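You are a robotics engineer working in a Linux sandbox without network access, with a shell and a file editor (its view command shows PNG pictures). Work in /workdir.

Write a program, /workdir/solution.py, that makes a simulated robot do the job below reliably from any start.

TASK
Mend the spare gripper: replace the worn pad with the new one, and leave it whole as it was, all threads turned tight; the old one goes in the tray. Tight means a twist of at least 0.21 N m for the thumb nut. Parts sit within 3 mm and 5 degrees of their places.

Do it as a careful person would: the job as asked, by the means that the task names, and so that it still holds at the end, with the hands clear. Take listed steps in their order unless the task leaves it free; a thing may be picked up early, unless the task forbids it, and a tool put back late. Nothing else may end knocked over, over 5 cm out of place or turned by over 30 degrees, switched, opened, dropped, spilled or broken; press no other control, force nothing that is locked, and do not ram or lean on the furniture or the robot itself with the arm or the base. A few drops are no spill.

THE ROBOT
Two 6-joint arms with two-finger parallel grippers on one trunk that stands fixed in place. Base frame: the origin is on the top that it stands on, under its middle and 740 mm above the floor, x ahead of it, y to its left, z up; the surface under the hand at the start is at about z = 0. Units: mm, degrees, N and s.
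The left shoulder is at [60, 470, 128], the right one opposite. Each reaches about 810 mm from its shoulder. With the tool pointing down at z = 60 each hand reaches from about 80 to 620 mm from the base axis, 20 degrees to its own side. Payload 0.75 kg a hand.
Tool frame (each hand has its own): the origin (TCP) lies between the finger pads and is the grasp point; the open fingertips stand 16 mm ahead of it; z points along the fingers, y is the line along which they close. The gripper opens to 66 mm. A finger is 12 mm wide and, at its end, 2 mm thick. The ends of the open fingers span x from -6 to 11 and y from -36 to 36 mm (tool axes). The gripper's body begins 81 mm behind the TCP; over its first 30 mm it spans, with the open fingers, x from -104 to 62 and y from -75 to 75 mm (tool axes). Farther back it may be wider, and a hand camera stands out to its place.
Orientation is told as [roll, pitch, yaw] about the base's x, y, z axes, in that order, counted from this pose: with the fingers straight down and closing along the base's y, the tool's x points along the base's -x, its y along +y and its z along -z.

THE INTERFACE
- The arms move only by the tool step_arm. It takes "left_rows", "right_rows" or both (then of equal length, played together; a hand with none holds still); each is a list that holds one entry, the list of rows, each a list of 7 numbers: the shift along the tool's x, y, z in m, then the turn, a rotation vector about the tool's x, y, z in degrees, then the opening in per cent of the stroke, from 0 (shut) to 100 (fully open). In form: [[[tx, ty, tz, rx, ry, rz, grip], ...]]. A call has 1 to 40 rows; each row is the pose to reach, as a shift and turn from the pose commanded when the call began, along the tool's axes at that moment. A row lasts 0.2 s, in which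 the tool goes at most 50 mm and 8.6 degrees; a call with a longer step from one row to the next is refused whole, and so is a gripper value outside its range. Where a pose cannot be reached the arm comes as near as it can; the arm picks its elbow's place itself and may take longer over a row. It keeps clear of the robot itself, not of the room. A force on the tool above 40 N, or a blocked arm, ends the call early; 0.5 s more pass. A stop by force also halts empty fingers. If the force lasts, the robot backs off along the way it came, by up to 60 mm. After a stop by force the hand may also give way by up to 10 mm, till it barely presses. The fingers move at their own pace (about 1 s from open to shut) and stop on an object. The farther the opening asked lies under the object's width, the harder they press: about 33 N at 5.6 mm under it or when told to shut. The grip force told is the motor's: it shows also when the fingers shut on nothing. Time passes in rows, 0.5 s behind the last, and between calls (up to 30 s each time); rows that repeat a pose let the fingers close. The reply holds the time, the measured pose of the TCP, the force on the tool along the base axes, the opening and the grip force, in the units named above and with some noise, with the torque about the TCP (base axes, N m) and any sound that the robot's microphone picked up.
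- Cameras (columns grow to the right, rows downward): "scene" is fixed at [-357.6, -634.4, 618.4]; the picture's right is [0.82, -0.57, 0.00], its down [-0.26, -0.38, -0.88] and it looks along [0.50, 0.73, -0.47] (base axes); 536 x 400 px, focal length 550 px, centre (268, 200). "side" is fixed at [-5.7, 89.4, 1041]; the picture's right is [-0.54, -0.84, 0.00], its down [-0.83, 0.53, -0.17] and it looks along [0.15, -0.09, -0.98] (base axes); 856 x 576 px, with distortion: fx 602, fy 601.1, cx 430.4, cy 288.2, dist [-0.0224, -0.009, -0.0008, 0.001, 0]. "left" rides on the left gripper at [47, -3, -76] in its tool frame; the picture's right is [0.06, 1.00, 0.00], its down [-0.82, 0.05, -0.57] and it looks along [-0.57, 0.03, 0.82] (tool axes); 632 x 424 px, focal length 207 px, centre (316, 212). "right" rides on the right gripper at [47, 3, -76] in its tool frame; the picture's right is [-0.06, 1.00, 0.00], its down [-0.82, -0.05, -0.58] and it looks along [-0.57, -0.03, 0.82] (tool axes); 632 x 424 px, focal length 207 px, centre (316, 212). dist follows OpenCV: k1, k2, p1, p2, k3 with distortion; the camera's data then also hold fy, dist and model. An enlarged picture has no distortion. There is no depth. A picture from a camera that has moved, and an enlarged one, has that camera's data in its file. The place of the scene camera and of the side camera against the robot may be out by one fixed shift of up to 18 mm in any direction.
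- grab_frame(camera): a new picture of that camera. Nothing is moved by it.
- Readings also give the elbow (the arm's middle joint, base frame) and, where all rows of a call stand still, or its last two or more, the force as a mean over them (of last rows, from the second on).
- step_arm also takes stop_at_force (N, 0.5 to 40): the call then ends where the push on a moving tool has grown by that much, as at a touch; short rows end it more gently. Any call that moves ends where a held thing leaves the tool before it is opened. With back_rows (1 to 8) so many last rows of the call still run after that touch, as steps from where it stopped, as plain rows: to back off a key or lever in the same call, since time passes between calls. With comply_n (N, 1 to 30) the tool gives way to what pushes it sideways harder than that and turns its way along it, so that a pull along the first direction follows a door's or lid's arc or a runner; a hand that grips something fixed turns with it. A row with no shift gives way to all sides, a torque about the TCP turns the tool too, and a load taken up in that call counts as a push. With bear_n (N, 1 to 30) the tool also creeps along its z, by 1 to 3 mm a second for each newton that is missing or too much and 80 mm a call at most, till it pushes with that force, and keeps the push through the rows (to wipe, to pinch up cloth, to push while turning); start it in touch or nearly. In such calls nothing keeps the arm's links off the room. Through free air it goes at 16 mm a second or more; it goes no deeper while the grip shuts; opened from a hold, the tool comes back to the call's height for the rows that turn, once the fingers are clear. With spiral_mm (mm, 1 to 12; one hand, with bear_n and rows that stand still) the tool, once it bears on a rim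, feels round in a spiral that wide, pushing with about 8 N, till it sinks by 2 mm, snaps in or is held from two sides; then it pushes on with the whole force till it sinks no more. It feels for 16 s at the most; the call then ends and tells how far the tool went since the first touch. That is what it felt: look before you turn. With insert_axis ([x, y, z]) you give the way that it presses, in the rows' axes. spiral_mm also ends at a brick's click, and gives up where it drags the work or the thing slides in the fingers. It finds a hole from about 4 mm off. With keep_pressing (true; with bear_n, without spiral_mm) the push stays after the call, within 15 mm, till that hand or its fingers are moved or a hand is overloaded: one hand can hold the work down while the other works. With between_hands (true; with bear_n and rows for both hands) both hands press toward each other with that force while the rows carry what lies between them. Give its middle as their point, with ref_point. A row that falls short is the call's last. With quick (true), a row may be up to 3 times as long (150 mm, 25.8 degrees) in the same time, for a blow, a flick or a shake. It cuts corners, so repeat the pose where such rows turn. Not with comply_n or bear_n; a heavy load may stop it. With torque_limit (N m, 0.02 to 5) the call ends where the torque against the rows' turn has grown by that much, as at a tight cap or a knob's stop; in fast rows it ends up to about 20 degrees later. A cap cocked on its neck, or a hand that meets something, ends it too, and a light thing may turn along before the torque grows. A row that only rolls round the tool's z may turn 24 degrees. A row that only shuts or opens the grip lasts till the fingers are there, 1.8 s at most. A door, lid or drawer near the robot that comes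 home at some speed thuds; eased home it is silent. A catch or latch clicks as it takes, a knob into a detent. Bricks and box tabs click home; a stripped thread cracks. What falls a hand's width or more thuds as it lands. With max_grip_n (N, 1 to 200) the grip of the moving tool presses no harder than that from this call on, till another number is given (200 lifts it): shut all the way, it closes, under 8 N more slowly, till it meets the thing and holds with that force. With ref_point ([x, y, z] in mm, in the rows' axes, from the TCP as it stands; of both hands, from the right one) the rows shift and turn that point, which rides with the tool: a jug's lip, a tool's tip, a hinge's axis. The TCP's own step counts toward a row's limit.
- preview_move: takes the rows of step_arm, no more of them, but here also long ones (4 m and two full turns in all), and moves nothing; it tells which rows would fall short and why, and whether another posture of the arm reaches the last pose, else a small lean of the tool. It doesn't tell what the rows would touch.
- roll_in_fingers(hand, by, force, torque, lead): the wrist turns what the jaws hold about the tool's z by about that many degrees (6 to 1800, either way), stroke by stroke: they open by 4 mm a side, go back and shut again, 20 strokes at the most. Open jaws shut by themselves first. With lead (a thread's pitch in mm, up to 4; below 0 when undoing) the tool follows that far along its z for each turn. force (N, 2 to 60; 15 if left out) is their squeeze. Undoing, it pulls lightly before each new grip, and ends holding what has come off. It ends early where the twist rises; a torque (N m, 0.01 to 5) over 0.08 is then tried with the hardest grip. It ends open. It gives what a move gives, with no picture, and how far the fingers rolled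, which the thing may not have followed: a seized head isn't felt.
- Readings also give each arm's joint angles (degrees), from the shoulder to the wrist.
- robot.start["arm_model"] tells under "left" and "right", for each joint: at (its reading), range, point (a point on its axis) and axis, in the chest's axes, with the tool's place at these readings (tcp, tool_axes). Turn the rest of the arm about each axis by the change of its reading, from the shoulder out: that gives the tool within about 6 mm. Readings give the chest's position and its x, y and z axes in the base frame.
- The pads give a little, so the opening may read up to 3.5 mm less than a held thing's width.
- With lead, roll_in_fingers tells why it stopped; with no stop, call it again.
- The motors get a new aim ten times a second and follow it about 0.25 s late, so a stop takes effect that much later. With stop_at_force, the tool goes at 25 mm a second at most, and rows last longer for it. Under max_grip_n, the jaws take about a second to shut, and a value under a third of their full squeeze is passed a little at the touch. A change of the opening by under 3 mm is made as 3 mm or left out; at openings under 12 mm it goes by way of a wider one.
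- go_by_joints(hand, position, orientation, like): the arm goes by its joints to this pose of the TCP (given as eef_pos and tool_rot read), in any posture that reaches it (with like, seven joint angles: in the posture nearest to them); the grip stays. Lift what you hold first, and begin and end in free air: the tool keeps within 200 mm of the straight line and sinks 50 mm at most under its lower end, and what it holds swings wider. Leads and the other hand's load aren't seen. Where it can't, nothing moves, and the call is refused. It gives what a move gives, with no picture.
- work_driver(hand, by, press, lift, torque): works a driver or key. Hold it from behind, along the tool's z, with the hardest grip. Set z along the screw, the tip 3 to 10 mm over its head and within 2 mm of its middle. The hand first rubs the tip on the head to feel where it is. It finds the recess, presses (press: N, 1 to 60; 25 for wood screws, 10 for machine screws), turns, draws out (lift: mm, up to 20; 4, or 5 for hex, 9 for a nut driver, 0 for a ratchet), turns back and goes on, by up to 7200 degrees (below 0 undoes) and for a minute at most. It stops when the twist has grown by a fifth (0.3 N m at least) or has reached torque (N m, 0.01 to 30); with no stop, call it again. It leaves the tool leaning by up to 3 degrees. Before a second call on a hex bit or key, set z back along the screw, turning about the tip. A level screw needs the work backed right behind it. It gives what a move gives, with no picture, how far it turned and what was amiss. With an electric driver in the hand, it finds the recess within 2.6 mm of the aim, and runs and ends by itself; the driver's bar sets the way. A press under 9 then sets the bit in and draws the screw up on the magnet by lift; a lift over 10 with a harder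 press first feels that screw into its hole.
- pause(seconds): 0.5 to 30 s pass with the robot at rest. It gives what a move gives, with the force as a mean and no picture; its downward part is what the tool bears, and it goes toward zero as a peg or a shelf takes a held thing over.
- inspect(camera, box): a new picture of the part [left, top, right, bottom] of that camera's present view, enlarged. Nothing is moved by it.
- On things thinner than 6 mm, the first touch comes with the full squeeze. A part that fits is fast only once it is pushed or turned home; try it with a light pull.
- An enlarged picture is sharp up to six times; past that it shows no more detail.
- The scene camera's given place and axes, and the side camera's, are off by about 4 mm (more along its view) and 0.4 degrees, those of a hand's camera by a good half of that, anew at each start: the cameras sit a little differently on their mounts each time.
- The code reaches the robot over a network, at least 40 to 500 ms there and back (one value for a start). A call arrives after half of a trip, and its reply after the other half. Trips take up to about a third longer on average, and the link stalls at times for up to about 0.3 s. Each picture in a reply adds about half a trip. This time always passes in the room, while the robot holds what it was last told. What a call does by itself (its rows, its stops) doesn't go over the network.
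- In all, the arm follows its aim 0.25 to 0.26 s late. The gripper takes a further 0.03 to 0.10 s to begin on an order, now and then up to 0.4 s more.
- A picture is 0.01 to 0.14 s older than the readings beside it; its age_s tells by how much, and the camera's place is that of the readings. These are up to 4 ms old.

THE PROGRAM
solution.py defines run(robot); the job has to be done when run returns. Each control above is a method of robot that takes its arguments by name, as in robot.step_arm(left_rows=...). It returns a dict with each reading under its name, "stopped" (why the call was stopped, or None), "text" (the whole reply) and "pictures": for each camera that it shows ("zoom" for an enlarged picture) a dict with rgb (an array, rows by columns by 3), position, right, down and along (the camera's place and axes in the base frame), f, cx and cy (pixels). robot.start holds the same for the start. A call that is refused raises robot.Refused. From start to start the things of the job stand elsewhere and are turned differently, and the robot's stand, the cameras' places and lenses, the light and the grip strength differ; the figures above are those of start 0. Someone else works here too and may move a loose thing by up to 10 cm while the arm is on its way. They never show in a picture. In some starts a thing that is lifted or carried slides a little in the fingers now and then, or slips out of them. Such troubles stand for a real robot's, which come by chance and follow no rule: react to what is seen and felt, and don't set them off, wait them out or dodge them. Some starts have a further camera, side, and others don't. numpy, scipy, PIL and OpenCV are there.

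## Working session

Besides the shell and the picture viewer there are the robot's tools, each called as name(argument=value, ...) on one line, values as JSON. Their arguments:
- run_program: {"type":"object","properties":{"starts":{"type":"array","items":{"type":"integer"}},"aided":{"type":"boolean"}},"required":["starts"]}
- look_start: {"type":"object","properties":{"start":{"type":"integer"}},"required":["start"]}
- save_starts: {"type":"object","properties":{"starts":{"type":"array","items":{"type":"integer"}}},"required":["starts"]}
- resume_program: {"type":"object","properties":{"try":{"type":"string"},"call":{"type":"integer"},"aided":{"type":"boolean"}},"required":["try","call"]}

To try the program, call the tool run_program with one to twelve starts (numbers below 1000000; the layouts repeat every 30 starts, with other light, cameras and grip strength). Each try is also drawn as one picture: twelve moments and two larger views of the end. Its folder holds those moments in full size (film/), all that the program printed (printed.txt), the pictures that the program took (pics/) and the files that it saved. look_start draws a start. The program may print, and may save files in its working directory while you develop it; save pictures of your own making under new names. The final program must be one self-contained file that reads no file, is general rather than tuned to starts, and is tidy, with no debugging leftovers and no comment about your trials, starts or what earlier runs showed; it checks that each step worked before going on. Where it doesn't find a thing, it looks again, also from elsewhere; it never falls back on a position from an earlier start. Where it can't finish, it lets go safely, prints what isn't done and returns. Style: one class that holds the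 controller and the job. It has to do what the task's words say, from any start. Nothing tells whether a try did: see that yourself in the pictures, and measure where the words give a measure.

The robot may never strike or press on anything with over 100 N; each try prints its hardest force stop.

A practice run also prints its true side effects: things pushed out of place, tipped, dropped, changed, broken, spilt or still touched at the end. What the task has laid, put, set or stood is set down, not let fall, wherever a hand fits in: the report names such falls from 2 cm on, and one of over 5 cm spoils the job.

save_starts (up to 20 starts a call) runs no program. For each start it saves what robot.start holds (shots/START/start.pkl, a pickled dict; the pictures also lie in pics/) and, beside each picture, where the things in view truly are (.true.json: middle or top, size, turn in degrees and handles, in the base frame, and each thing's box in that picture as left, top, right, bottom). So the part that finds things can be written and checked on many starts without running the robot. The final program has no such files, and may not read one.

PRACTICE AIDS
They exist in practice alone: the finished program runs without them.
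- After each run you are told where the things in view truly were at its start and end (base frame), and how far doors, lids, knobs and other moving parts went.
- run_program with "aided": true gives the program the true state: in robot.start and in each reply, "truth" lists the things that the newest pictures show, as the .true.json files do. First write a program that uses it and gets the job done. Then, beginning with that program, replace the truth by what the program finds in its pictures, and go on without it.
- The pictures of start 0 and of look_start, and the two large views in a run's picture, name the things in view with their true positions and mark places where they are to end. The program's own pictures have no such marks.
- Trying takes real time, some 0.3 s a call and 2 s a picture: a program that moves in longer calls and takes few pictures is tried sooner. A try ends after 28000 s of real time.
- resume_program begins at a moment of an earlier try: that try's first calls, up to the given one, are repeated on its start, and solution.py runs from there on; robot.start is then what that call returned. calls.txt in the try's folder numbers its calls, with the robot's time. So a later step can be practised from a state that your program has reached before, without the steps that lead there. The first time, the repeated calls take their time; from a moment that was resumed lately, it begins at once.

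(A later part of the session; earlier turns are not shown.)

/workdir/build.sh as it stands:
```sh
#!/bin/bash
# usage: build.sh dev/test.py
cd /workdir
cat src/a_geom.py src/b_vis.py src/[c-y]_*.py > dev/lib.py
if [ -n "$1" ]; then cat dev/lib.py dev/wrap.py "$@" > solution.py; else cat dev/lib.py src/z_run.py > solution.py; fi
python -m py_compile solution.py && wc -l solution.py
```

```bash
cd /workdir; cat src/f_job.py
```

```text
    # ------------------------------------------------------------ handling

    def take(self, hand, name, T, hold):
        """From above it, grip the part that was just seen at T, and lift it."""
        goal = T @ hold
        self.opening[hand] = finger_gap(name, hold) + 16
        self.move(hand, goal @ pose((0, 0, (inv(goal) @ self.tool(hand))[2, 3] + 2)), 10)
        if self.follow(hand, self.way_to(hand, goal, 5), stop_at_force=15)[0]:
            if np.linalg.norm(gap(goal, self.tool(hand))[:3]) > 3:
                raise Trouble(f"the fingers met something on their way to the {name}")
        else:
            self.settle(hand, goal, side=0.9)
        self.close_on(hand, name, finger_gap(name, hold))
        self.carry(hand, name, T)
        for _ in range(3):
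            short = T[2, 3] + 40 - (self.tool(hand) @ self.held[hand][1])[2, 3]
            if short > 7 and self.follow(hand, self.way_up(hand, short), stop_at_force=25)[0]:
                self.set_fingers(hand, 0)
                self.follow(hand, self.way_to(hand, goal, 5), stop_at_force=15)
                self.release(hand)
                raise Trouble(f"the {name} is stuck")
            if short <= 7 or not self.sight_held(hand):
                return

    def close_on(self, hand, name, width):
        if not width - 4.5 < self.set_fingers(hand, 0) < width + 2:
            raise Trouble(f"the fingers did not close on the {name}")

    def carry(self, hand, name, T):
        """Count the part that was gripped at T as held."""
        in_hand = inv(self.tool(hand)) @ T
        in_hand[1, 3] -= apply(in_hand, PARTS[name]["grip"])[1]
        self.held[hand], self.sure = (name, in_hand), True
        self.loose.pop(name, None)
        self.on_rig = [other for other in self.on_rig if other != name]

    def way_up(self, hand, height):
        T = self.tool(hand)
        over = self.aloft(hand, T, T[2, 3] + height)
        return self.way_to(hand, raised(T, height) if over is None else over, 6)

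    def lift(self, hand, height):
        self.run_free(hand, self.way_up(hand, height))

    def release(self, hand):
        name, in_hand = self.held.pop(hand)
        self.set_fingers(hand, finger_gap(name, inv(in_hand)) + 14)

    def hover(self, hand, T, height):
        """Carry the held part to above a pose."""
        goal = T @ inv(self.held[hand][1])
        over = self.aloft(hand, goal, goal[2, 3] + height)
        self.travel(hand, raised(goal, height) if over is None else over)

    def set_down(self, hand, T):
        """From above it, set the held part down at a pose."""
        name, sure = self.held[hand][0], self.sight_held(hand)
        goal = T @ inv(self.held[hand][1])
        self.move(hand, raised(goal, 12 if sure else 35), 12)
        self.lower(hand, goal, 3.5)
        if sure and self.tool(hand)[2, 3] > goal[2, 3] + 8:
            raise Trouble(f"something is in the way of the {name}")
        if sure:
            self.loose[name] = at_height(self.tool(hand) @ self.held[hand][1], T[2, 3])
        self.release(hand)
        self.lift(hand, 50)

    def park(self, hand, T=None):
        """Set the held part down on the table, at T if that is still bare."""
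        name, in_hand = self.held[hand]
        for _ in range(3):
            for rest in PARTS[name]["rests"] + [rotvec(self.tool(hand) @ in_hand)]:
                T = self.placing(hand, name, inv(in_hand), rest) if T is None else T
            if T is None:
                break
            self.hover(hand, T, 65)
            self.review(self.with_load(self.look(hand)))
            if clearance(apply(T @ inv(in_hand), self.bulk(hand)), self.obstacles()) > 3:
                return self.set_down(hand, T)
            T = None
        raise Trouble(f"there is no room on the table for the {name}")

    def fetch(self, name):
        """Go to a loose part and pick it up, if it is still there; set it down anew if the grasp does not suit."""
        if name == "nut" and self.on_stud(self.loose[name]):
            self.rise = np.clip(self.loose.pop(name)[2, 3] - PARTS[name]["seat"][2], 0, THREAD)
            self.on_rig.append(name)
            return self.undo_nut(self.main)
        hand, hold, _ = self.next_grip(name)
        self.opening[hand] = STROKE
        self.travel(hand, self.loose[name] @ hold @ pose((0, 0, -STANDOFF)))
        if self.sight(hand, name):
            T, (chosen, hold, place) = self.loose[name], self.next_grip(name)
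            if chosen == hand and np.linalg.norm(gap(T @ hold @ pose((0, 0, -STANDOFF)), self.tool(hand))) < 25:
                self.take(hand, name, T, hold)
                if place is not None:
                    self.park(hand, place)

    def on_stud(self, T):
        x, y, z = apply(inv(self.rig) @ T, (0, 0, 0)) - PARTS["nut"]["seat"]
        return np.hypot(x, y) < 4 and abs(z) < THREAD + 4 and tilt_of(T) < 10 and "keeper" in self.on_rig

    def search(self, name):
        """Look for a thing, first round the hand that moved last, then over the spare gripper and the whole table."""
        here, jaw, tried = self.tool(self.active)[:3, 3], apply(self.rig, JAW_MIDDLE), []
        near = [(hand, place + (0, -40 * side, 0), 90 * side, 230) for side in (1, -1)
                for hand, place in ((self.active, here), (self.main, jaw))]
        far = [(hand, T[:3, 3], yaw_of(T), T[2, 3]) for pair in zip(*OUTLOOKS.values()) for hand, T in zip(HANDS, pair)]
        for hand, *outlook in near + far:
            if hand not in self.held:
                self.opening[hand] = STROKE
            if not self.go_above(hand, *outlook):
                continue
            view = self.with_load(self.look(hand))
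            if name == "tray" and self.note(name, [view]):
                return
            for place, _ in self.traces(view, name, 0.5) if name != "tray" else ():
                if all(np.linalg.norm(place - other) > 35 for other in tried):
                    tried.append(place)
                    if self.locate(name, place):
                        return
        raise Trouble(f"the {name} was not found")

    def go_above(self, hand, place, yaw, height):
        """Bring the hand to look down on a place from a height; tells whether it can get there."""
        over = self.aloft(hand, downward(place * (1, 1, 0), yaw), height)
        path = None if over is None else self.route(hand, over)
        if path is not None and len(path) > 1:
            self.run_free(hand, path)
        return path is not None

    def go_home(self, hand):
        self.travel(hand, OUTLOOKS[hand][0])

    def visit_rig(self, hand, place):
        """Bring the tool to a pose in the spare gripper's frame; returns that frame as seen from there, and the view."""
        self.travel(hand, self.rig @ place)
        rig, views = self.sight_rig(hand)
        self.gauge_joints(views[-1], rig)
        view = self.posed(views[-1])
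        return view["tool"] @ inv(views[-1]["tool"]) @ rig, view

    # ------------------------------------------------------------ the nut

    def wind(self, hand, angle):
        """Roll the wrist to an angle from the middle of its range."""
        self.roll(hand, angle - self.aim[hand][5] * self.roll_sign(hand))

    def nut_pose(self, rig):
        return raised(rig @ pose(PARTS["nut"]["seat"]), self.rise)

    def reach_nut(self, hand):
        """Put the open fingers round the nut on its stud; returns the spare gripper's frame."""
        hold = self.nut_pose(np.eye(4)) @ grasp("nut")
        self.opening[hand] = 44
        rig, _ = self.visit_rig(hand, raised(hold, 25))
        self.move(hand, rig @ hold, 5)
        return rig

    def grip_nut(self, hand, rig, angle):
        """Grip the nut on its stud afresh, with the wrist at an angle."""
        self.set_fingers(hand, 42)
        self.wind(hand, angle)
        self.settle(hand, self.nut_pose(rig) @ grasp("nut", yaw_of(inv(rig) @ self.tool(hand))), side=1.5)
        self.close_on(hand, "nut", 30)

    def turn_nut(self, hand, by, step, **options):
        """Turn the gripped nut, clockwise for more than 0; returns why the turn was stopped, or None."""
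        before = self.angles(hand)[5]
        stopped = self.roll(hand, by, step, **options)
        turns = (self.angles(hand)[5] - before) * self.roll_sign(hand) / 360
        self.rise = min(self.rise - turns * PITCH, THREAD)
        return stopped

    def comes_free(self, hand):
        """Pull lightly on what is gripped, and tell whether it follows."""
        aim, T = self.aim[hand], self.tool(hand)
        self.follow(hand, self.way_to(hand, raised(T, 4), 4))
        if self.bearing(hand) > -5 and self.tool(hand)[2, 3] > T[2, 3] + 1:
            return True
        self.play(hand, [aim])
        return False

    def undo_nut(self, hand):
        self.visit_rig(hand, downward((-20, 20, 200), 50))
        rig = self.reach_nut(hand)
        for _ in range(14):
            self.grip_nut(hand, rig, SWEEP / 2)
            in_hand = inv(self.tool(hand)) @ self.nut_pose(rig)
            self.turn_nut(hand, -SWEEP, 24)
            if self.rise > THREAD - 2 and self.comes_free(hand):
                self.carry(hand, "nut", self.tool(hand) @ in_hand)
                return self.lift(hand, 30)
        raise Trouble("the nut does not come off")

    def start_nut(self, hand):
        """Set the held nut on the stud, and turn it until the thread holds it."""
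        self.travel(hand, self.rig @ downward((0, 0, 150), 90))
        self.wind(hand, -SWEEP / 2)
        in_hand = self.held[hand][1]
        self.held[hand] = "nut", in_hand @ level((0, 0, 0), -yaw_of(inv(self.rig) @ self.tool(hand) @ in_hand))
        goal = self.line_up(hand)
        self.sink(hand, goal[2, 3] + THREAD - 4, 6)
        if self.tool(hand)[2, 3] < goal[2, 3] + THREAD - 4:
            raise Trouble("the nut has missed the stud")
        self.rise = THREAD
        if self.turn_nut(hand, SWEEP, 12, torque_limit=0.15) or self.comes_free(hand):
            self.wind(hand, -SWEEP / 2)
            raise Trouble("the nut has not taken the thread")
        self.release(hand)
        self.on_rig.append("nut")
        self.lift(hand, 25)

    def tighten_nut(self, hand):
        rig, drags, jams = self.reach_nut(hand), [], 0
        for _ in range(12):
            self.grip_nut(hand, rig, -SWEEP / 2)
            if not self.turn_nut(hand, SWEEP, 12, torque_limit=0.12):
                drags.append(self.now[hand + "_moment"][2])
            elif self.rise > 2.5:
                jams += 1
            elif self.twist_home(hand, rig, np.clip(np.median(drags or [0]), 0.08, 0.2) + TWIST):
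                self.set_fingers(hand, 44)
                self.lift(hand, 30)
                self.rise = 0.0
                self.check_seat(hand, "nut")
                self.tight = True
                return
            self.rise = max(self.rise, 0)
            if jams > 2:
                break
        self.on_rig.remove("nut")
        raise Trouble("the nut does not run down and get tight")

    def twist_home(self, hand, rig, wanted):
        """Turn the nut on in small steps, and tell whether it has taken the wanted twist."""
        self.grip_nut(hand, rig, -SWEEP / 4)
        twists = [0.0, 0.0]
        for _ in range(16):
            self.turn_nut(hand, 2.5, 2.5)
            twists.append(self.now[hand + "_moment"][2])
            if np.mean(twists[-2:]) > wanted:
                return True
        return np.median(twists[-5:]) > wanted - 0.07

    # ------------------------------------------------------------ the other steps

    def survey(self):
        """Look the table over, and gauge the cameras and arms on the way."""
        views = []
        for hand in HANDS:
            self.go_home(hand)
        for hand in ("right", "left"):
            for k, outlook in enumerate(OUTLOOKS[hand]):
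                sighted = any(sighting[0] == hand for sighting in self.sightings)
                if k > 2 and sighted and hand in self.gauged:
                    break
                self.travel(hand, outlook)
                if hand not in self.gauged:
                    self.gauge_camera(hand)
                views.append(self.look(hand))
                rig = self.find_rig(views[-1]) if hand in self.gauged else None
                if rig is not None:
                    self.gauge_joints(views[-1], rig)
        if len({sighting[0] for sighting in self.sightings}) < 2:
            raise Trouble("the spare gripper was not found")
        self.main = self.nearest(self.rig[:3, 3])
        views = [self.posed(view) for view in views]
        self.leaflet = self.find_leaflet(views)
        self.free = np.any([on_ground(view, colour_mask(view, "table"), GROUND) for view in views], axis=0)
        for name in ("tray", "new pad"):
            self.note(name, views)

    def take_off(self, name):
        """Lift the keeper or a pad off the jaw."""
        seat = pose(PARTS[name]["seat"])
        grips = [(hand, hold) for hand, hold in self.grips(name, self.rig @ seat, 0.5) if abs(hold[0, 1]) > 0.9]
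        if not grips:
            raise Trouble(f"the {name} is out of reach")
        hand, hold = min(grips, key=lambda grip: (not self.suits(grip[0], name, grip[1]), grip[0] != self.main))
        self.opening[hand] = finger_gap(name, hold) + 16
        rig, _ = self.visit_rig(hand, seat @ hold @ pose((0, 0, -37)))
        self.take(hand, name, rig @ seat, hold)

    def sight_tray(self, hand):
        """Look at the tray from above."""
        for _ in range(3):
            if "tray" not in self.loose:
                self.search("tray")
            before = self.loose["tray"][:3, 3]
            if not self.go_above(hand, before + (0, 40, 0), 90, 170):
                break
            if self.sight(hand, "tray") and np.linalg.norm(self.loose["tray"][:3, 3] - before) < 45:
                return
        raise Trouble("the tray is not to be seen")

    def discard(self, hand):
        """Set the held worn pad down in the tray."""
        T = None
        if "tray" not in self.loose or self.suits(hand, "worn pad", inv(self.held[hand][1])):
            self.sight_tray(hand)
            T = self.tray_place(hand, inv(self.held[hand][1]))
        if T is None:
            return self.park(hand)
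        self.hover(hand, T, 60)
        self.set_down(hand, T)
        self.check_tray(hand)

    def in_tray(self, place):
        return "tray" in self.loose and (np.abs(apply(inv(self.loose["tray"]), place)) < (56, 46, 45)).all()

    def binned(self):
        return "worn pad" in self.loose and self.in_tray(middle_of("worn pad", self.loose["worn pad"]))

    def check_tray(self, hand):
        """Look whether the worn pad is in the tray."""
        self.opening[hand] = STROKE
        self.sight_tray(hand)
        if not any(self.in_tray(place) for place, _ in self.traces(self.look(hand), "worn pad", 0.5)):
            self.loose.pop("worn pad", None)
            raise Trouble("the worn pad does not show in the tray")

    def line_up(self, hand):
        """Bring the held part just above its place on the jaw; returns the tool's pose with the part at its seat."""
        name, in_hand = self.held[hand]
        part, seat = PARTS[name], pose(PARTS[name]["seat"])
        rig, _ = self.visit_rig(hand, raised(seat, part["entry"] + 12) @ inv(in_hand))
        if not self.sight_held(hand) or not self.suits(hand, name, inv(self.held[hand][1])):
            raise Trouble(f"the {name} has slid in the fingers")
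        in_hand = self.held[hand][1]
        goal = rig @ seat @ inv(in_hand)
        self.move(hand, raised(goal, part["entry"] + 4), 4)
        self.settle(hand, raised(goal, part["entry"] + 4), apply(in_hand, part["nose"]), side=0.45, height=2)
        return goal

    def put_on(self, hand):
        """Slide the held pad or keeper down to its seat."""
        name = self.held[hand][0]
        goal = self.line_up(hand)
        inside = goal[2, 3] + PARTS[name]["entry"] - 4
        self.sink(hand, inside, 8)
        if self.tool(hand)[2, 3] > inside + 1:
            down = -self.tool(hand)[2, :3]
            self.send(hand, np.zeros((5, 6)), self.aim[hand], bear_n=8, spiral_mm=3, insert_axis=down.tolist())
            self.take_up(hand)
        if self.tool(hand)[2, 3] < inside + 2:
            self.lower(hand, goal, 7)
        if self.tool(hand)[2, 3] > goal[2, 3] + 2.5:
            raise Trouble(f"the {name} does not go down to its seat")
        self.release(hand)
        self.on_rig.append(name)
        self.lift(hand, 40)
        self.check_seat(hand, name)

    def check_seat(self, hand, name):
        """Look whether the part that was put on last is at its seat; if not, it has to be found anew."""
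        for place in (inv(self.rig) @ self.tool(hand), downward((10, 30, 160), 90)):
            rig, view = self.visit_rig(hand, place)
            if self.at_seat(view, rig, name):
                return
        self.on_rig.remove(name)
        raise Trouble(f"the {name} is not at its seat")

    # ------------------------------------------------------------ the job

    def step(self):
        """Do what the state of the work asks for next; returns whether the job is done."""
        stripped = "worn pad" not in self.on_rig
        missing = [name for name in ("new pad", "keeper", "nut") if name not in self.on_rig]
        lost = [name for name in reversed(PARTS) if name not in self.on_rig and name not in self.loose]
        in_way = [name for name, T in self.loose.items() if middle_of(name, T)[2] > 50]
        if self.held:
            (hand, (name, in_hand)), = self.held.items()
            if name == "worn pad":
                self.discard(hand)
            elif not (stripped and name == missing[0] and self.sure and self.suits(hand, name, inv(in_hand))):
                self.park(hand)
            elif name == "nut":
                self.start_nut(hand)
            else:
                self.put_on(hand)
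        elif lost:
            self.search(lost[0])
        elif in_way:
            self.fetch(max(in_way, key=lambda name: middle_of(name, self.loose[name])[2]))
        elif not stripped:
            self.undo_nut(self.main) if "nut" in self.on_rig else self.take_off(self.on_rig[-1])
        elif not self.binned():
            self.fetch("worn pad")
        elif missing:
            self.fetch(missing[0])
        elif not self.tight:
            self.tighten_nut(self.main)
        else:
            self.check_tray(self.nearest(self.loose["tray"][:3, 3]))
            return True
        return False

    def recover(self):
        """After a step has failed: find out whether the hand still holds its part, and get it clear."""
        hand = self.active
        if hand in self.held:
            self.set_fingers(hand, 0)
        elif self.opening[hand] < STROKE:
            self.set_fingers(hand, min(max(self.now[hand + "_opening"] + 12, self.opening[hand]), STROKE))
        if self.tool(hand)[2, 3] < 180:
            self.lift(hand, 45)

    def work(self):
        self.survey()
        troubles, upset = 0, False
        for _ in range(120):
            try:
                if upset:
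                    upset = False
                    self.recover()
                if self.step():
                    return
            except Trouble as trouble:
                troubles, upset = troubles + 1, True
                if troubles > 20:
                    raise
                print(f"Trying again: {trouble}.")
        raise Trouble("too many steps were needed")
```

```bash
cd /workdir; cat dev/wrap.py dev/full.py dev/chaos.py res.sh dev/slips.py; ls runs | tail -30
```

```text
# ================================================================ development wrapper
import builtins, pickle, time
np.set_printoptions(precision=2, suppress=True, linewidth=170)
T0 = time.time()
_LOG = open('log.txt', 'w')
def log(*a): builtins.print(*a, file=_LOG, flush=True)
def print(*a): (log(*a) if str(a[0]).startswith('Trying') else builtins.print(*a))
class Dev(Mender):
    def __init__(self, robot):
        self.rec = []; self.npic = 0; self.ncall = 0
        super().__init__(robot)
    def call(self, control, **arguments):
        r = super().call(control, **arguments)
        self.ncall += 1
        self.rec.append((control, arguments, {k: v for k, v in r.items() if k != 'pictures'}))
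        return r
    def show(self, hand, tag=''):
        r = self.now
        T = self.tool(hand)
        log(tag, 'c', self.ncall, 't', r['time'], 'tool', T[:3, 3], 'yaw %.1f' % yaw_of(T), 'lag', self.aim[hand] - self.angles(hand), 'F', r[hand + '_wrist_force'], r[hand + '_moment'], 'g', r[hand + '_opening'], r[hand + '_finger_force'], r['stopped'])
    def truth(self, name, pick=min):
        return pick([t for t in self.now['truth'] if t['name'] == name], key=lambda t: t['centre'][1])
    def checkpoint(self, name):
        d = {k: v for k, v in self.__dict__.items() if k not in ('robot', 'rec')}
        pickle.dump(d, open('cp_%s_%d.pkl' % (name, self.ncall), 'wb')); log('=== checkpoint', name, self.ncall, 't', self.now['time'], 'real %.0f' % (time.time() - T0))
    @classmethod
    def restore(cls, robot, path):
        m = cls.__new__(cls); m.__dict__.update(pickle.load(open(path, 'rb'))); m.robot = robot; m.rec = []; m.now.update(robot.start); return m
    def settle(self, hand, goal, point=TIP, **kw):
        n = self.ncall; super().settle(hand, goal, point, **kw)
        log('  settle', self.ncall - n, gap(goal @ pose(point), self.tool(hand) @ pose(point)))
    def lower(self, hand, goal, force, *a, **kw):
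        n = self.ncall; r = super().lower(hand, goal, force, *a, **kw)
        log('  lower', self.ncall - n, gap(goal, self.tool(hand)), 'F', self.now[hand + '_wrist_force'], self.now['stopped']); return r
    def sink(self, hand, floor, force):
        n = self.ncall; T = self.tool(hand); super().sink(hand, floor, force)
        log('  sink', self.ncall - n, gap(self.tool(hand) @ pose(TIP), T @ pose(TIP)), 'over floor %.1f' % (self.tool(hand)[2, 3] - floor), 'F', self.now[hand + '_wrist_force'])
    def sight(self, hand, name):
        ok = super().sight(hand, name); T = self.loose.get(name); log('  sight', hand, name, None if T is None else (T[:3, 3], 'yaw %.1f tilt %.1f' % (yaw_of(T), tilt_of(T))))
        if T is not None: self.tr(name, T)
        return ok
    def refine(self, views, name, guess, lean):
        s, T = super().refine(views, name, guess, lean); log('  fit refine %.2f' % s); self.scores.append(round(s, 2)); return s, T
    scores = []
    def locate(self, name, place):
        self.scores = []; t = time.process_time(); ok = super().locate(name, place); T = self.loose.get(name)
        log('  locate', name, place, None if T is None else (middle_of(name, T), 'yaw %.1f tilt %.1f' % (yaw_of(T), tilt_of(T))), [float(s) for s in self.scores], 'cpu %.0f' % (time.process_time() - t), 'fit', NF[0])
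        self.tr(name, T if ok else pose(place)); return ok
    def note(self, name, views):
        r = super().note(name, views)
        if r: T = self.loose[name]; log('  note', name, T[:3, 3], 'yaw %.1f tilt %.1f' % (yaw_of(T), tilt_of(T)))
        return r
    def next_grip(self, name):
        h, g, p = r = super().next_grip(name); log('  next_grip', name, h, 'yaw %.0f tilt %.0f' % (yaw_of(g), 180 - tilt_of(g)), None if p is None else (p[:3, 3], 'tilt %.0f' % tilt_of(p))); return r
    def at_seat(self, view, rig, name):
        e = super().at_seat(view, rig, name); log('  at_seat', name, e); return e
    def turn_nut(self, hand, by, step, **kw):
        r = super().turn_nut(hand, by, step, **kw); log('  turn', by, 'rise %.2f' % self.rise, 'F', self.now[hand + '_wrist_force'], 'M', self.now[hand + '_moment'][2], 'g', self.now[hand + '_opening'], self.now[hand + '_finger_force']); return r
    def comes_free(self, hand):
        r = super().comes_free(hand); log('  free?', r, [x[2].get(hand + '_wrist_force') for x in self.rec[-2:]]); return r
    def step(self):
        self.nstep = getattr(self, 'nstep', 0) + 1
        self.checkpoint('s%02d' % self.nstep); log('STEP', self.on_rig, 'held', {h: n for h, (n, _) in self.held.items()}, 'loose', {n: T[:3, 3].round().tolist() for n, T in self.loose.items()}, 'binned', self.binned())
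        try: return super().step()
        except Trouble as e: log('TROUBLE', self.ncall, e); self.checkpoint('t%02d' % self.nstep); raise
    def sight_held(self, hand):
        ok = super().sight_held(hand); n, T = self.held[hand]
        log('  held', ok, n, apply(inv(T), TIP), 'tool z in part', T[2, :3], 'open', self.now[hand + '_opening']); self.tr(n, self.tool(hand) @ T); return ok
    def tr(self, n, T):
        if not self.now.get('truth'): return
        c = apply(T, {'nut': (0, 0, 9), 'keeper': (0, 6, 5), 'tray': (0, 0, 15)}.get(n, (0, -6.5, 26)))
        L = [t for t in self.now['truth'] if t['name'] == {'nut': 'thumb nut', 'keeper': 'pad keeper'}.get(n, n) and 'centre' in t]
        if L:
            t = min(L, key=lambda t: np.linalg.norm(t['centre'] - c))
            log('     truth', n, t['centre'], t['yaw'], t['tilt'], 'mine-true', c - t['centre'], 'yaw %.1f tilt %.1f' % ((yaw_of(T) - 90 - t['yaw'] + 180) % 360 - 180, tilt_of(T)))
    def gauge_joints(self, view, rig):
        super().gauge_joints(view, rig); log('  zero', view['hand'], self.zero[view['hand']], 'rig', self.rig[:2, 3], '%.2f' % yaw_of(self.rig))
    chaos = 0
    def carry(self, hand, name, T):
        super().carry(hand, name, T); self.left_to_go = None
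        if self.chaos and self.rng.random() < 0.6:
            self.left_to_go = self.rng.uniform(25, 110) if self.rng.random() < 0.85 else self.rng.uniform(110, 250)
    def send(self, hand, rows, aim, **kw):
        if self.chaos and hand in self.held and self.left_to_go is not None and 'bear_n' not in kw:
            P = np.vstack([np.zeros(3), np.array(rows)[:, :3] * 1000]); d = np.cumsum(np.linalg.norm(np.diff(P, axis=0), axis=1))
            if d[-1] > self.left_to_go:
                k = int(np.argmax(d > self.left_to_go)); self.chaos -= 1; self.left_to_go = None; name = self.held.pop(hand)[0]
                R = [list(map(float, r)) for r in rows] + [list(map(float, rows[-1]))] * 3; g = 100 * (self.now[hand + '_opening'] + 8) / 66
                self.call('step_arm', **{hand + '_rows': [[r + [0 if i < k else g] for i, r in enumerate(R[:k + 3][:40])]]})
                self.call('step_arm', **{hand + '_rows': [[[0, 0, 0, 0, 0, 0, 0]] * 2]})
                last = R[:k + 3][:40][-1]; T = self.forward(hand, self.aim[hand])[0] @ pose(np.multiply(last[:3], 1000), last[3:])
                self.aim[hand] = self.solve(hand, T, self.angles(hand)); self.active = hand
                log('DROP', name, self.tool(hand)[:3, 3]); raise Trouble(f'the {name} was let fall')
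            self.left_to_go -= d[-1]
        r = super().send(hand, rows, aim, **kw)
        if r: log('  STOP', self.ncall, r, self.now[hand + '_wrist_force'])
        tail = self.now['text'].split('chest axes')[-1].split('\n', 1)[1:]
        if tail and tail[0].strip() and tail[0].strip() != r: log('  TEXT', self.ncall, tail[0].strip()[:300])
        return r
    def save(self):
        pickle.dump(self.rec, open('rec.pkl', 'wb'))


_fit = fit
NF = [0]
def fit(views, solids, guess, others, spread, centre, reach):
    T, share = _fit(views, solids, guess, others, spread, centre, reach)
    NF[0] += 1
    ims = []
    for v in views:
        im = np.ascontiguousarray(np.clip((v['rgb'][:, :, ::-1] / 255.) ** 0.75 * 280, 0, 255).astype(np.uint8))
        for TT, col in ((guess, (0, 0, 255)), (T, (0, 255, 0))):
            P, n, st = outline(v, moved(solids, TT), others)
            for u in project(v, P) if len(P) else []: cv2.circle(im, (int((u[0] - .5) * 8), int((u[1] - .5) * 8)), 4, col, -1, cv2.LINE_AA, 3)
        cv2.putText(im, '%d %.2f' % (NF[0], share), (4, 16), 0, .5, (0, 255, 255))
        ims.append(cv2.resize(im, (632, 424)) if im.shape[:2] != (424, 632) else im)
    cv2.imwrite('fit%03d.jpg' % NF[0], np.hstack(ims), [1, 88])
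    c = pose(centre)
    log('  fit', NF[0], 'share %.2f' % share, 'moved', gap(T @ c, guess @ c), 'at', T[:3, 3], 'yaw %.1f tilt %.1f' % (yaw_of(T), tilt_of(T)))
    return T, share
def run(robot):
    m = Dev(robot)
    try:
        m.work()
        for h in HANDS: m.go_home(h)
        print('done'); log('DONE')
    except Trouble as e: print('not done', e); log('FAILED', e)
    finally: m.save()
def run(robot):
    m = Dev(robot); m.chaos = 6; m.rng = np.random.default_rng(int(abs(np.sum(m.now['left_eef_pos'])) * 10) + SEED); m.left_to_go = None
    try:
        m.work()
        for h in HANDS: m.go_home(h)
        print('done'); log('DONE')
    except Trouble as e: print('not done', e); log('FAILED', e)
    finally: m.save()
SEED = 0
#!/bin/bash
# usage: res.sh run checkpoint-glob test.py  -> builds with CP set, prints call number
f=$(ls /workdir/runs/$1/cp_$2*.pkl | tail -1); echo "CP = '$f'" > /tmp/cp.py; shift; shift; /workdir/build.sh /tmp/cp.py "$@"; echo $f
import pickle,sys,glob,numpy as np
for d in sys.argv[1:]:
    R=pickle.load(open(d+'/rec.pkl','rb')); last=None; pick=None
    for i,(c,a,r) in enumerate(R):
        if c!='step_arm': continue
        h='left' if 'left_rows' in a else 'right'; rows=np.array(a[h+'_rows'][0]); o=r[h+'_opening']; p=r[h+'_eef_pos']
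        shut=rows[-1][6]==0
        if shut and last is not None and last[0]==h:
            if last[2]==False: pick=(r['time'],p)
            elif last[1]>15 and (o<15 or (r['stopped'] and 'left the tool' in r['stopped'])):
                print(d[5:],'call',i+1,h,'w %.0f'%last[1],'rows',len(rows),'picked t %.1f'%pick[0],pick[1],'before t %.1f'%last[4],last[3],'now t %.1f'%r['time'],p,'o',o,(r['stopped'] or '')[:40],[l for l in r['text'].split('\n') if 'sound' in l or 'hear' in l or 'thud' in l])
        last=(h,o,shut,p,r['time'])
015_start2
016_start2
017_start0
017_start18
017_start24
017_start5
018_start0
018_start1
018_start10
018_start11
018_start12
018_start18
018_start3
018_start4
018_start6
018_start7
018_start8
018_start9
019_start0
019_start1
019_start13
019_start14
019_start15
019_start16
019_start17
019_start19
019_start20
019_start21
019_start22
019_start3
```

```bash
cd /workdir; ./build.sh dev/full.py
```

```text
1697 solution.py
```

run_program(starts=[0,3], aided=true)

```text
start 0: the program ran to its end; ended at 655 s after 363 calls; force stops 0; side effects: none; picture: runs/020_start0/film.png
truly, at the start (base frame, mm): finger pad middle [220.0, 124.0, 88.0], turned 90.0 degrees; pad keeper middle [220.0, 162.0, 93.0], turned 90.0 degrees; new pad middle [69.0, 75.0, 26.0], turned -61.0 degrees; pad keeper middle [220.0, -22.0, 93.0], turned -90.0 degrees; thumb nut middle [220.0, 168.0, 107.0], turned -90.0 degrees; thumb nut middle [220.0, -28.0, 107.0], turned -90.0 degrees; worn pad middle [220.0, 16.0, 88.0], turned -90.0 degrees; scrap tray top [264.0, -232.0, 4.0], turned -67.0 degrees; leaflet middle [465.0, 77.0, 133.0], turned -91.0 degrees; tray middle [264.0, -232.0, 15.0], turned -67.0 degrees
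truly, at the end (base frame, mm): finger pad middle [220.0, 124.0, 88.0], turned 90.0 degrees; pad keeper middle [220.0, 162.0, 93.0], turned 90.0 degrees; new pad middle [220.0, 16.0, 88.0], turned -90.0 degrees; pad keeper middle [220.0, -22.0, 93.0], turned -90.0 degrees; thumb nut middle [220.0, 168.0, 107.0], turned -90.0 degrees; thumb nut middle [220.0, -28.0, 107.0], turned 123.0 degrees; worn pad middle [269.0, -229.0, 30.0], turned 25.0 degrees; scrap tray top [264.0, -232.0, 4.0], turned -67.0 degrees; tray middle [264.0, -232.0, 15.0], turned -67.0 degrees; leaflet middle [465.0, 77.0, 133.0], turned -91.0 degrees
done

start 3: the program ran to its end; ended at 594 s after 340 calls; force stops 0; side effects: none; picture: runs/020_start3/film.png
truly, at the start (base frame, mm): finger pad middle [270.0, 24.0, 88.0], turned 90.0 degrees; pad keeper middle [270.0, 62.0, 93.0], turned 90.0 degrees; new pad middle [176.0, 156.0, 26.0], turned 47.0 degrees; pad keeper middle [270.0, -122.0, 93.0], turned -90.0 degrees; thumb nut middle [270.0, 68.0, 107.0], turned -90.0 degrees; thumb nut middle [270.0, -128.0, 107.0], turned -90.0 degrees; worn pad middle [270.0, -84.0, 88.0], turned -90.0 degrees; scrap tray top [237.0, -306.0, 4.0], turned -81.0 degrees; leaflet middle [470.0, -114.0, 133.0], turned -93.0 degrees; tray middle [237.0, -306.0, 15.0], turned -81.0 degrees
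truly, at the end (base frame, mm): finger pad middle [270.0, 24.0, 88.0], turned 90.0 degrees; pad keeper middle [270.0, 62.0, 93.0], turned 90.0 degrees; new pad middle [270.0, -85.0, 88.0], turned -90.0 degrees; pad keeper middle [270.0, -122.0, 93.0], turned -90.0 degrees; thumb nut middle [270.0, 68.0, 107.0], turned -90.0 degrees; thumb nut middle [270.0, -128.0, 107.0], turned -45.0 degrees; worn pad middle [244.0, -313.0, 30.0], turned 10.0 degrees; scrap tray top [237.0, -306.0, 4.0], turned -81.0 degrees; tray middle [237.0, -306.0, 15.0], turned -81.0 degrees; leaflet middle [470.0, -114.0, 133.0], turned -93.0 degrees
done
```

```bash
cd /workdir; for r in runs/020_start*; do echo == $r; grep -E "^STEP|TROUBLE|locate|STOP|TEXT|DONE|FAILED|next_grip" $r/log.txt | cut -c1-230; done
```

```text
== runs/020_start0
STEP ['worn pad', 'keeper', 'nut'] held {} loose {'tray': [268.0, -234.0, 0.0], 'new pad': [66.0, 81.0, -0.0]} binned False
STEP ['worn pad', 'keeper'] held {'right': 'nut'} loose {'tray': [268.0, -234.0, 0.0], 'new pad': [66.0, 81.0, -0.0]} binned False
STEP ['worn pad', 'keeper'] held {} loose {'tray': [268.0, -234.0, 0.0], 'new pad': [66.0, 81.0, -0.0], 'nut': [101.0, -121.0, 0.0]} binned False
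STEP ['worn pad'] held {'right': 'keeper'} loose {'tray': [268.0, -234.0, 0.0], 'new pad': [66.0, 81.0, -0.0], 'nut': [101.0, -121.0, 0.0]} binned False
STEP ['worn pad'] held {} loose {'tray': [268.0, -234.0, 0.0], 'new pad': [66.0, 81.0, -0.0], 'nut': [101.0, -121.0, 0.0], 'keeper': [156.0, -155.0, 0.0]} binned False
STEP [] held {'right': 'worn pad'} loose {'tray': [268.0, -234.0, 0.0], 'new pad': [66.0, 81.0, -0.0], 'nut': [101.0, -121.0, 0.0], 'keeper': [156.0, -155.0, 0.0]} binned False
STEP [] held {} loose {'new pad': [66.0, 81.0, -0.0], 'nut': [101.0, -121.0, 0.0], 'keeper': [156.0, -155.0, 0.0], 'worn pad': [263.0, -232.0, 3.0], 'tray': [264.0, -231.0, 1.0]} binned True
  next_grip new pad left yaw 90 tilt 30 None
  next_grip new pad left yaw 90 tilt 30 None
STEP [] held {'left': 'new pad'} loose {'nut': [101.0, -121.0, 0.0], 'keeper': [156.0, -155.0, 0.0], 'worn pad': [263.0, -232.0, 3.0], 'tray': [264.0, -231.0, 1.0]} binned True
STEP ['new pad'] held {} loose {'keeper': [156.0, -155.0, 0.0], 'worn pad': [263.0, -232.0, 3.0], 'tray': [264.0, -231.0, 1.0]} binned True
  locate nut [  99.44 -115.11   12.  ] (array([  99.13, -119.75,   13.68]), 'yaw 66.5 tilt 137.6') [0.42, 0.45, 0.43, 0.41, 0.42, 0.36, 0.47, 0.46, 0.56, 0.5, 0.54] cpu 3 fit 69
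STEP ['new pad'] held {} loose {'keeper': [156.0, -155.0, 0.0], 'worn pad': [263.0, -232.0, 3.0], 'tray': [264.0, -231.0, 1.0], 'nut': [96.0, -127.0, 23.0]} binned True
  next_grip keeper right yaw 90 tilt 0 None
  next_grip keeper right yaw 90 tilt 0 None
STEP ['new pad'] held {'right': 'keeper'} loose {'worn pad': [263.0, -232.0, 3.0], 'tray': [264.0, -231.0, 1.0], 'nut': [96.0, -127.0, 23.0]} binned True
  STOP 221 stopped in row 5 (right hand): it sank and bears again, or is held from two sides; the commanded pose is now the measured one [-0.2, 0.1, 0.7]
STEP ['new pad', 'keeper'] held {} loose {'worn pad': [263.0, -232.0, 3.0], 'tray': [264.0, -231.0, 1.0], 'nut': [96.0, -127.0, 23.0]} binned True
  next_grip nut right yaw -0 tilt 135 (array([  99.85, -128.09,   22.83]), 'tilt 138')
  next_grip nut right yaw 90 tilt 0 None
STEP ['new pad', 'keeper'] held {'right': 'nut'} loose {'worn pad': [263.0, -232.0, 3.0], 'tray': [264.0, -231.0, 1.0]} binned True
TROUBLE 245 the nut has slipped out of the fingers
STEP ['new pad', 'keeper'] held {} loose {'worn pad': [263.0, -232.0, 3.0], 'tray': [264.0, -231.0, 1.0]} binned True
  locate nut [  99.32 -117.29   12.  ] (array([  99.29, -117.97,   12.04]), 'yaw 132.9 tilt 132.8') [0.37, 0.43, 0.44, 0.39, 0.4, 0.36, 0.53, 0.55, 0.47, 0.47, 0.53] cpu 3 fit 95
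STEP ['new pad', 'keeper'] held {} loose {'worn pad': [263.0, -232.0, 3.0], 'tray': [264.0, -231.0, 1.0], 'nut': [105.0, -124.0, 20.0]} binned True
  next_grip nut right yaw 0 tilt 135 (array([  91.2 , -120.28,   22.66]), 'tilt 133')
  next_grip nut right yaw 90 tilt 0 None
STEP ['new pad', 'keeper'] held {} loose {'worn pad': [263.0, -232.0, 3.0], 'tray': [264.0, -231.0, 1.0], 'nut': [101.0, -119.0, 1.0]} binned True
  next_grip nut right yaw 90 tilt 0 None
  next_grip nut right yaw 90 tilt 0 None
STEP ['new pad', 'keeper'] held {'right': 'nut'} loose {'worn pad': [263.0, -232.0, 3.0], 'tray': [264.0, -231.0, 1.0]} binned True
STEP ['new pad', 'keeper', 'nut'] held {} loose {'worn pad': [263.0, -232.0, 3.0], 'tray': [264.0, -231.0, 1.0]} binned True
  STOP 345 stopped in row 8 (right hand): the torque grew by the amount asked; the commanded pose is now the measured one [0.6, 1.4, 0.6]
STEP ['new pad', 'keeper', 'nut'] held {} loose {'worn pad': [263.0, -232.0, 3.0], 'tray': [264.0, -231.0, 1.0]} binned True
DONE
== runs/020_start3
STEP ['worn pad', 'keeper', 'nut'] held {} loose {'tray': [235.0, -308.0, 0.0], 'new pad': [171.0, 150.0, 0.0]} binned False
STEP ['worn pad', 'keeper'] held {'right': 'nut'} loose {'tray': [235.0, -308.0, 0.0], 'new pad': [171.0, 150.0, 0.0]} binned False
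STEP ['worn pad', 'keeper'] held {} loose {'tray': [235.0, -308.0, 0.0], 'new pad': [171.0, 150.0, 0.0], 'nut': [142.0, -201.0, 0.0]} binned False
STEP ['worn pad'] held {'right': 'keeper'} loose {'tray': [235.0, -308.0, 0.0], 'new pad': [171.0, 150.0, 0.0], 'nut': [142.0, -201.0, 0.0]} binned False
STEP ['worn pad'] held {} loose {'tray': [235.0, -308.0, 0.0], 'new pad': [171.0, 150.0, 0.0], 'nut': [142.0, -201.0, 0.0], 'keeper': [76.0, -240.0, 0.0]} binned False
STEP [] held {'right': 'worn pad'} loose {'tray': [235.0, -308.0, 0.0], 'new pad': [171.0, 150.0, 0.0], 'nut': [142.0, -201.0, 0.0], 'keeper': [76.0, -240.0, 0.0]} binned False
STEP [] held {} loose {'new pad': [171.0, 150.0, 0.0], 'nut': [142.0, -201.0, 0.0], 'keeper': [76.0, -240.0, 0.0], 'worn pad': [234.0, -315.0, 2.0], 'tray': [236.0, -307.0, 2.0]} binned True
  next_grip new pad left yaw 90 tilt 15 None
  next_grip new pad left yaw 90 tilt 15 None
STEP [] held {'left': 'new pad'} loose {'nut': [142.0, -201.0, 0.0], 'keeper': [76.0, -240.0, 0.0], 'worn pad': [234.0, -315.0, 2.0], 'tray': [236.0, -307.0, 2.0]} binned True
  STOP 169 stopped in row 5 (left hand): it sank and bears again, or is held from two sides; the commanded pose is now the measured one [0.9, -1.2, 1.8]
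TROUBLE 171 the new pad does not go down to its seat
STEP [] held {'left': 'new pad'} loose {'nut': [142.0, -201.0, 0.0], 'keeper': [76.0, -240.0, 0.0], 'worn pad': [234.0, -315.0, 2.0], 'tray': [236.0, -307.0, 2.0]} binned True
STEP ['new pad'] held {} loose {'nut': [142.0, -201.0, 0.0], 'keeper': [76.0, -240.0, 0.0], 'worn pad': [234.0, -315.0, 2.0], 'tray': [236.0, -307.0, 2.0]} binned True
  next_grip keeper right yaw 90 tilt 0 None
  next_grip keeper right yaw 90 tilt 0 None
STEP ['new pad'] held {'right': 'keeper'} loose {'nut': [142.0, -201.0, 0.0], 'worn pad': [234.0, -315.0, 2.0], 'tray': [236.0, -307.0, 2.0]} binned True
STEP ['new pad', 'keeper'] held {} loose {'nut': [142.0, -201.0, 0.0], 'worn pad': [234.0, -315.0, 2.0], 'tray': [236.0, -307.0, 2.0]} binned True
  next_grip nut right yaw 90 tilt 0 None
  next_grip nut right yaw -90 tilt 0 None
STEP ['new pad', 'keeper'] held {'right': 'nut'} loose {'worn pad': [234.0, -315.0, 2.0], 'tray': [236.0, -307.0, 2.0]} binned True
STEP ['new pad', 'keeper', 'nut'] held {} loose {'worn pad': [234.0, -315.0, 2.0], 'tray': [236.0, -307.0, 2.0]} binned True
  STOP 322 stopped in row 9 (right hand): the torque grew by the amount asked; the commanded pose is now the measured one [-0.7, 0.0, 1.9]
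STEP ['new pad', 'keeper', 'nut'] held {} loose {'worn pad': [234.0, -315.0, 2.0], 'tray': [236.0, -307.0, 2.0]} binned True
DONE
```

```bash
cd /workdir; grep -n -A60 "cp_\|checkpoint s08" runs/020_start0/log.txt | cut -c1-200 | head -120; python dev/slips.py runs/020_start0
```

```text
134:=== checkpoint s08 140 t 274.3 real 414
135-STEP [] held {'left': 'new pad'} loose {'nut': [101.0, -121.0, 0.0], 'keeper': [156.0, -155.0, 0.0], 'worn pad': [263.0, -232.0, 3.0], 'tray': [264.0, -231.0, 1.0]} binned True
136-  fit 53 share 0.93 moved [-0.75  0.97  0.01 -0.2  -0.13  0.02] at [219.34 -27.34   0.12] yaw -0.1 tilt 0.2
137-  fit 54 share 0.92 moved [ 0.06 -0.02  0.31 -0.19 -0.01  0.03] at [219.43 -27.65   0.53] yaw -0.0 tilt 0.4
138-  zero left [ 0.13  0.55 -0.56 -0.6   1.   -0.43] rig [219.39 -27.44] -0.11
139-  fit 55 share 0.96 moved [-0.03 -0.03 -0.16 -0.01 -0.02 -0.03] at [219.66  20.35  99.5 ] yaw -0.4 tilt 0.3
140-  held True new pad [ 0.15 -3.02 33.08] tool z in part [ 0.   -0.49 -0.87] open 38.9
141-     truth new pad [220.0, 14.0, 125.0] -90.0 1 mine-true [-0.29 -0.05  0.53] yaw -0.4 tilt 0.3
142-  settle 1 [-0.39  0.13 -0.03  0.06 -0.13  0.11]
143-  sink 10 [-0.65 -0.2  -8.99  1.1   0.7   0.11] over floor -0.8 F [-0.8, 1.8, -1.1]
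144-  sink 10 [ 0.36 -0.03 -3.7   0.6   0.26  0.06] over floor 10.2 F [-2.9, 8.3, 8.9]
145-  lower 11 [-0.04  0.59 -0.17 -0.92 -0.42 -0.3 ] F [-2.9, 8.3, 8.9] None
146-  fit 56 share 0.90 moved [ 0.05  0.51 -0.24  0.03  0.   -0.03] at [219.42 -26.89  -0.26] yaw -0.1 tilt 0.0
147-  fit 57 share 0.89 moved [ 0.1   0.1  -0.3   0.03  0.08  0.02] at [219.4  -26.75  -0.57] yaw -0.1 tilt 0.1
148-  zero left [ 0.14  0.55 -0.61 -0.62  1.01 -0.44] rig [219.51 -27.4 ] -0.14
149-  fit 58 share 0.75 moved [ 0.03 -0.01 -0.05 -0.02  0.04  0.12] at [219.72  22.94  61.67] yaw -0.0 tilt 0.1
150-  at_seat new pad True
151-=== checkpoint s09 173 t 326.6 real 499
152-STEP ['new pad'] held {} loose {'keeper': [156.0, -155.0, 0.0], 'worn pad': [263.0, -232.0, 3.0], 'tray': [264.0, -231.0, 1.0]} binned True
153-  fit 59 share 0.48 moved [-0.38 -0.3  -0.98  3.26  0.77 -1.06] at [  99.58 -119.2    14.28] yaw -1.1 tilt 3.3
154-  fit refine 0.42
155-  fit 60 share 0.51 moved [-0.91  0.79 -1.15  0.73  1.25 -1.64] at [  99.15 -119.77   14.12] yaw -1.6 tilt 1.5
156-  fit refine 0.45
157-  fit 61 share 0.48 moved [ 0.03  0.78 -1.4  -0.24 -1.75  1.35] at [  99.72 -119.44   13.86] yaw 1.3 tilt 1.8
158-  fit refine 0.43
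159-  fit 62 share 0.47 moved [ 0.13  0.3  -1.96  5.47  2.24  0.88] at [  99.51 -119.06   13.31] yaw 0.8 tilt 5.9
160-  fit refine 0.41
161-  fit 63 share 0.48 moved [-0.66 -0.33 -0.99 -1.65 -1.28 -0.31] at [  99.69 -119.51   14.27] yaw -0.3 tilt 2.1
162-  fit refine 0.42
163-  fit 64 share 0.43 moved [-0.37  0.97 -0.51 -0.22 -1.5  -0.1 ] at [  99.53 -119.02   14.76] yaw -0.1 tilt 1.5
164-  fit refine 0.36
165-  fit 65 share 0.53 moved [-0.69  0.7  -2.67  1.19  1.05 -1.55] at [  99.28 -119.37   12.6 ] yaw -1.6 tilt 1.6
166-  fit refine 0.47
167-  fit 66 share 0.52 moved [-0.42  0.38 -2.    1.47 -1.6  -1.46] at [  99.59 -119.49   13.26] yaw -1.4 tilt 2.2
168-  fit refine 0.46
169-  fit 67 share 0.63 moved [-0.69  0.18 -1.59 -2.79  0.16 -0.97] at [  99.13 -119.75   13.68] yaw -1.0 tilt 2.8
170-  fit refine 0.56
171-  fit 68 share 0.56 moved [-0.46 -0.11 -1.07 -4.85 -1.78 -1.66] at [  99.43 -119.97   14.2 ] yaw -1.7 tilt 5.2
172-  fit refine 0.50
173-  fit 69 share 0.60 moved [-0.04 -0.01 -0.03 -1.64  1.    0.19] at [  99.09 -119.76   13.64] yaw 0.2 tilt 1.9
174-  fit refine 0.54
175-  locate nut [  99.44 -115.11   12.  ] (array([  99.13, -119.75,   13.68]), 'yaw 66.5 tilt 137.6') [0.42, 0.45, 0.43, 0.41, 0.42, 0.36, 0.47, 0.46, 0.56, 0.5, 0.54] cpu 3 fit 69
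176-     truth nut [100.0, -119.0, 9.0] 13.0 0 mine-true [-1.71 -2.59  6.89] yaw -36.5 tilt 137.6
177-=== checkpoint s10 185 t 346.0 real 524
178-STEP ['new pad'] held {} loose {'keeper': [156.0, -155.0, 0.0], 'worn pad': [263.0, -232.0, 3.0], 'tray': [264.0, -231.0, 1.0], 'nut': [96.0, -127.0, 23.0]} binned True
179-  next_grip keeper right yaw 90 tilt 0 None
180-  fit 70 share 0.85 moved [ 1.8  -2.   -0.14 -0.02 -0.03  1.07] at [ 159.39 -157.01    4.86] yaw 1.1 tilt 0.0
181-  fit refine 0.85
182-  sight right keeper (array([ 155.07, -152.85,   -0.14]), 'yaw -133.9 tilt 0.0')
183-     truth keeper [159.0, -157.0, 5.0] 136.0 0 mine-true [ 0.39 -0.01 -0.14] yaw 0.1 tilt 0.0
184-  next_grip keeper right yaw 90 tilt 0 None
185-  settle 2 [ 0.35  0.12 -0.69  0.16 -0.04  0.23]
186-  fit 71 share 0.94 moved [ 1.24 -1.39 -0.49  0.92  0.8  -0.2 ] at [ 156.06 -153.79   37.85] yaw -133.9 tilt 1.0
187-  held True keeper [-0.13  4.36  4.44] tool z in part [ 0.    0.02 -1.  ] open 35.4
188-     truth keeper [159.0, -156.0, 44.0] 136.0 0 mine-true [ 1.45 -2.   -1.26] yaw 0.1 tilt 1.0
189-=== checkpoint s11 195 t 369.1 real 551
190-STEP ['new pad'] held {'right': 'keeper'} loose {'worn pad': [263.0, -232.0, 3.0], 'tray': [264.0, -231.0, 1.0], 'nut': [96.0, -127.0, 23.0]} binned True
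191-  fit 72 share 0.86 moved [ 0.33 -0.15  0.24 -0.   -0.02 -0.06] at [219.84 -27.56   0.25] yaw -0.2 tilt 0.0
192-  fit 73 share 0.88 moved [-0.04 -0.05 -0.05 -0.09  0.08  0.03] at [219.69 -27.75   0.25] yaw -0.2 tilt 0.1
193-  zero right [ 0.43  0.09 -0.41 -0.66  0.02  0.89] rig [219.7  -27.37] -0.12
194-  fit 74 share 0.89 moved [ 0.09 -0.22  0.7  -1.39 -0.01  0.29] at [217.42 -27.67 120.16] yaw 0.6 tilt 1.9
020_start0 call 245 right w 28 rows 10 picked t 440.6 [99.8, -122.4, 22.2] before t 444.0 [99.7, -122.5, 61.9] now t 446.2 [129.7, -96.4, 134.4] o 0.0 stopped in row 6 (right hand): the held  ['heard: thud']
```

```bash
cd /workdir; python mont.py /tmp/m.png 1 1700 runs/020_start0/fit059.jpg runs/020_start0/fit067.jpg runs/020_start0/fit057.jpg runs/020_start0/fit056.jpg; cat mont.py; cat dev/n3.py dev/rec.py
```

```text
import cv2,sys,numpy as np
# mont.py out cols width files...
out,cols,w=sys.argv[1],int(sys.argv[2]),int(sys.argv[3])
ims=[cv2.imread(f) for f in sys.argv[4:]]
h=max(int(i.shape[0]*w/i.shape[1]) for i in ims)
o=[]
for f,i in zip(sys.argv[4:],ims):
    r=cv2.resize(i,(w,int(i.shape[0]*w/i.shape[1])),interpolation=cv2.INTER_AREA if w<i.shape[1] else cv2.INTER_CUBIC)
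    c=np.zeros((h,w,3),np.uint8); c[:r.shape[0]]=r
    cv2.putText(c,f.split('/')[-1][:-4],(4,16),0,0.55,(0,255,255),1); o.append(c)
while len(o)%cols: o.append(np.zeros((h,w,3),np.uint8))
cv2.imwrite(out,np.vstack([np.hstack(o[i:i+cols]) for i in range(0,len(o),cols)]))
from rec import *
import glob
def load(path,n):
    m=Mender.__new__(Mender); m.__dict__.update(pickle.load(open(path,'rb'))); return m
if __name__=='__main__':
  m=load(glob.glob('../runs/012_start2/cp_seen*')[0],2); h='right'
  S=[(a,T) for hh,a,T in m.sightings if hh==h]
  for k in range(4):
    v,w,rig=pickle.load(open(f'../runs/012_start2/jaw{k}.pkl','rb'))
    T,sh=fit([w,v],rig_shape([]),rig,TABLE,np.repeat([4,1],3),JAW_MIDDLE,6); S.append((v['angles'],inv(v['tool'])@T))
  print(m.given_mount[h][:3,3],m.mount[h][:3,3])
  for free in ([0,0,0,0,0,0],[1,1,1,0,0,0],[1,1,1,1,1,1]):
    def res(x,show=False):
        M=m.mount[h]; C=M@pose(turn=x[12:15])@inv(M); C=pose(x[9:12])@C
        r=[gap(m.forward(h,a+x[:6])[0]@C@T@pose(JAW_MIDDLE),level((*x[6:8],0),x[8])@pose(JAW_MIDDLE)) for a,T in S]
        if show: print(np.array(r)); return
        return np.concatenate([*(np.array(r)/np.repeat([1,.25],3)),x[:6]/ZERO_SPREAD,x[9:]/(np.array(free)*np.repeat([5,1],3)+1e-3)])
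    x=least_squares(res,np.r_[m.zero[h],m.rig[:2,3],0,np.zeros(6)]).x; print(x); res(x,True)
import sys; sys.path.insert(0,'/workdir/dev')
from lib import *
import pickle
np.set_printoptions(precision=2,suppress=True,linewidth=170)
class Fake:
    def __init__(s,n):
        s.start=pickle.load(open(f'/workdir/shots/{n%30}/start.pkl','rb'))
    def grab_frame(s,camera): return {'pictures':{camera:s.start['pictures'][camera]}}
def replay(run,n,h='right'):
    m=Mender(Fake(n)); R=pickle.load(open(f'/workdir/runs/{run}/rec.pkl','rb')); C=m.reading(h); out=[]; aim=m.angles(h)
    for i,(c,a,r) in enumerate(R):
        q0=m.angles(h); a0=aim; m.now.update(r)
        if c=='step_arm' and h+'_rows' in a:
            row=np.array(a[h+'_rows'][0][-1]); C=C@pose(row[:3]*1000,row[3:6]); q=m.angles(h); aim=m.solve(h,C,q)
            out.append((i+1,len(a[h+'_rows'][0]),q0,a0,q,aim,m.now[h+'_finger_force']))
    return out
def _inspect(s,camera,box):
    p=s.start['pictures'][camera]; l,t,r,b=box; k=632/(r-l)
    rgb=cv2.warpAffine(p['rgb'],np.array([[k,0,-l*k+(k-1)/2],[0,k,-t*k+(k-1)/2]]),(632,424),flags=cv2.INTER_CUBIC)
    return {'pictures':{'zoom':dict(p,rgb=rgb,f=p['f']*k,cx=(p['cx']-l)*k,cy=(p['cy']-t)*k)}}
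Fake.inspect=_inspect
if __name__=='__main__':
    for i,n,q0,a0,q,a,f in replay('011_start1',1):
        if 19<i<45 or 79<i<89: print(i,n,'push',a-q0,'moved',q-q0,'lag',a-q)
```

View /tmp/m.png

```text
read_image /tmp/m.png failed: ret.returncode=1, ret.stderr=b'convert: the picture is 1700x4560 pixels; each side may be at most 4096\n'
```

```bash
cd /workdir; python mont.py /tmp/m.png 1 1500 runs/020_start0/fit059.jpg runs/020_start0/fit067.jpg; python mont.py /tmp/m2.png 1 700 runs/020_start0/fit056.jpg
```

```text
(no output)
```

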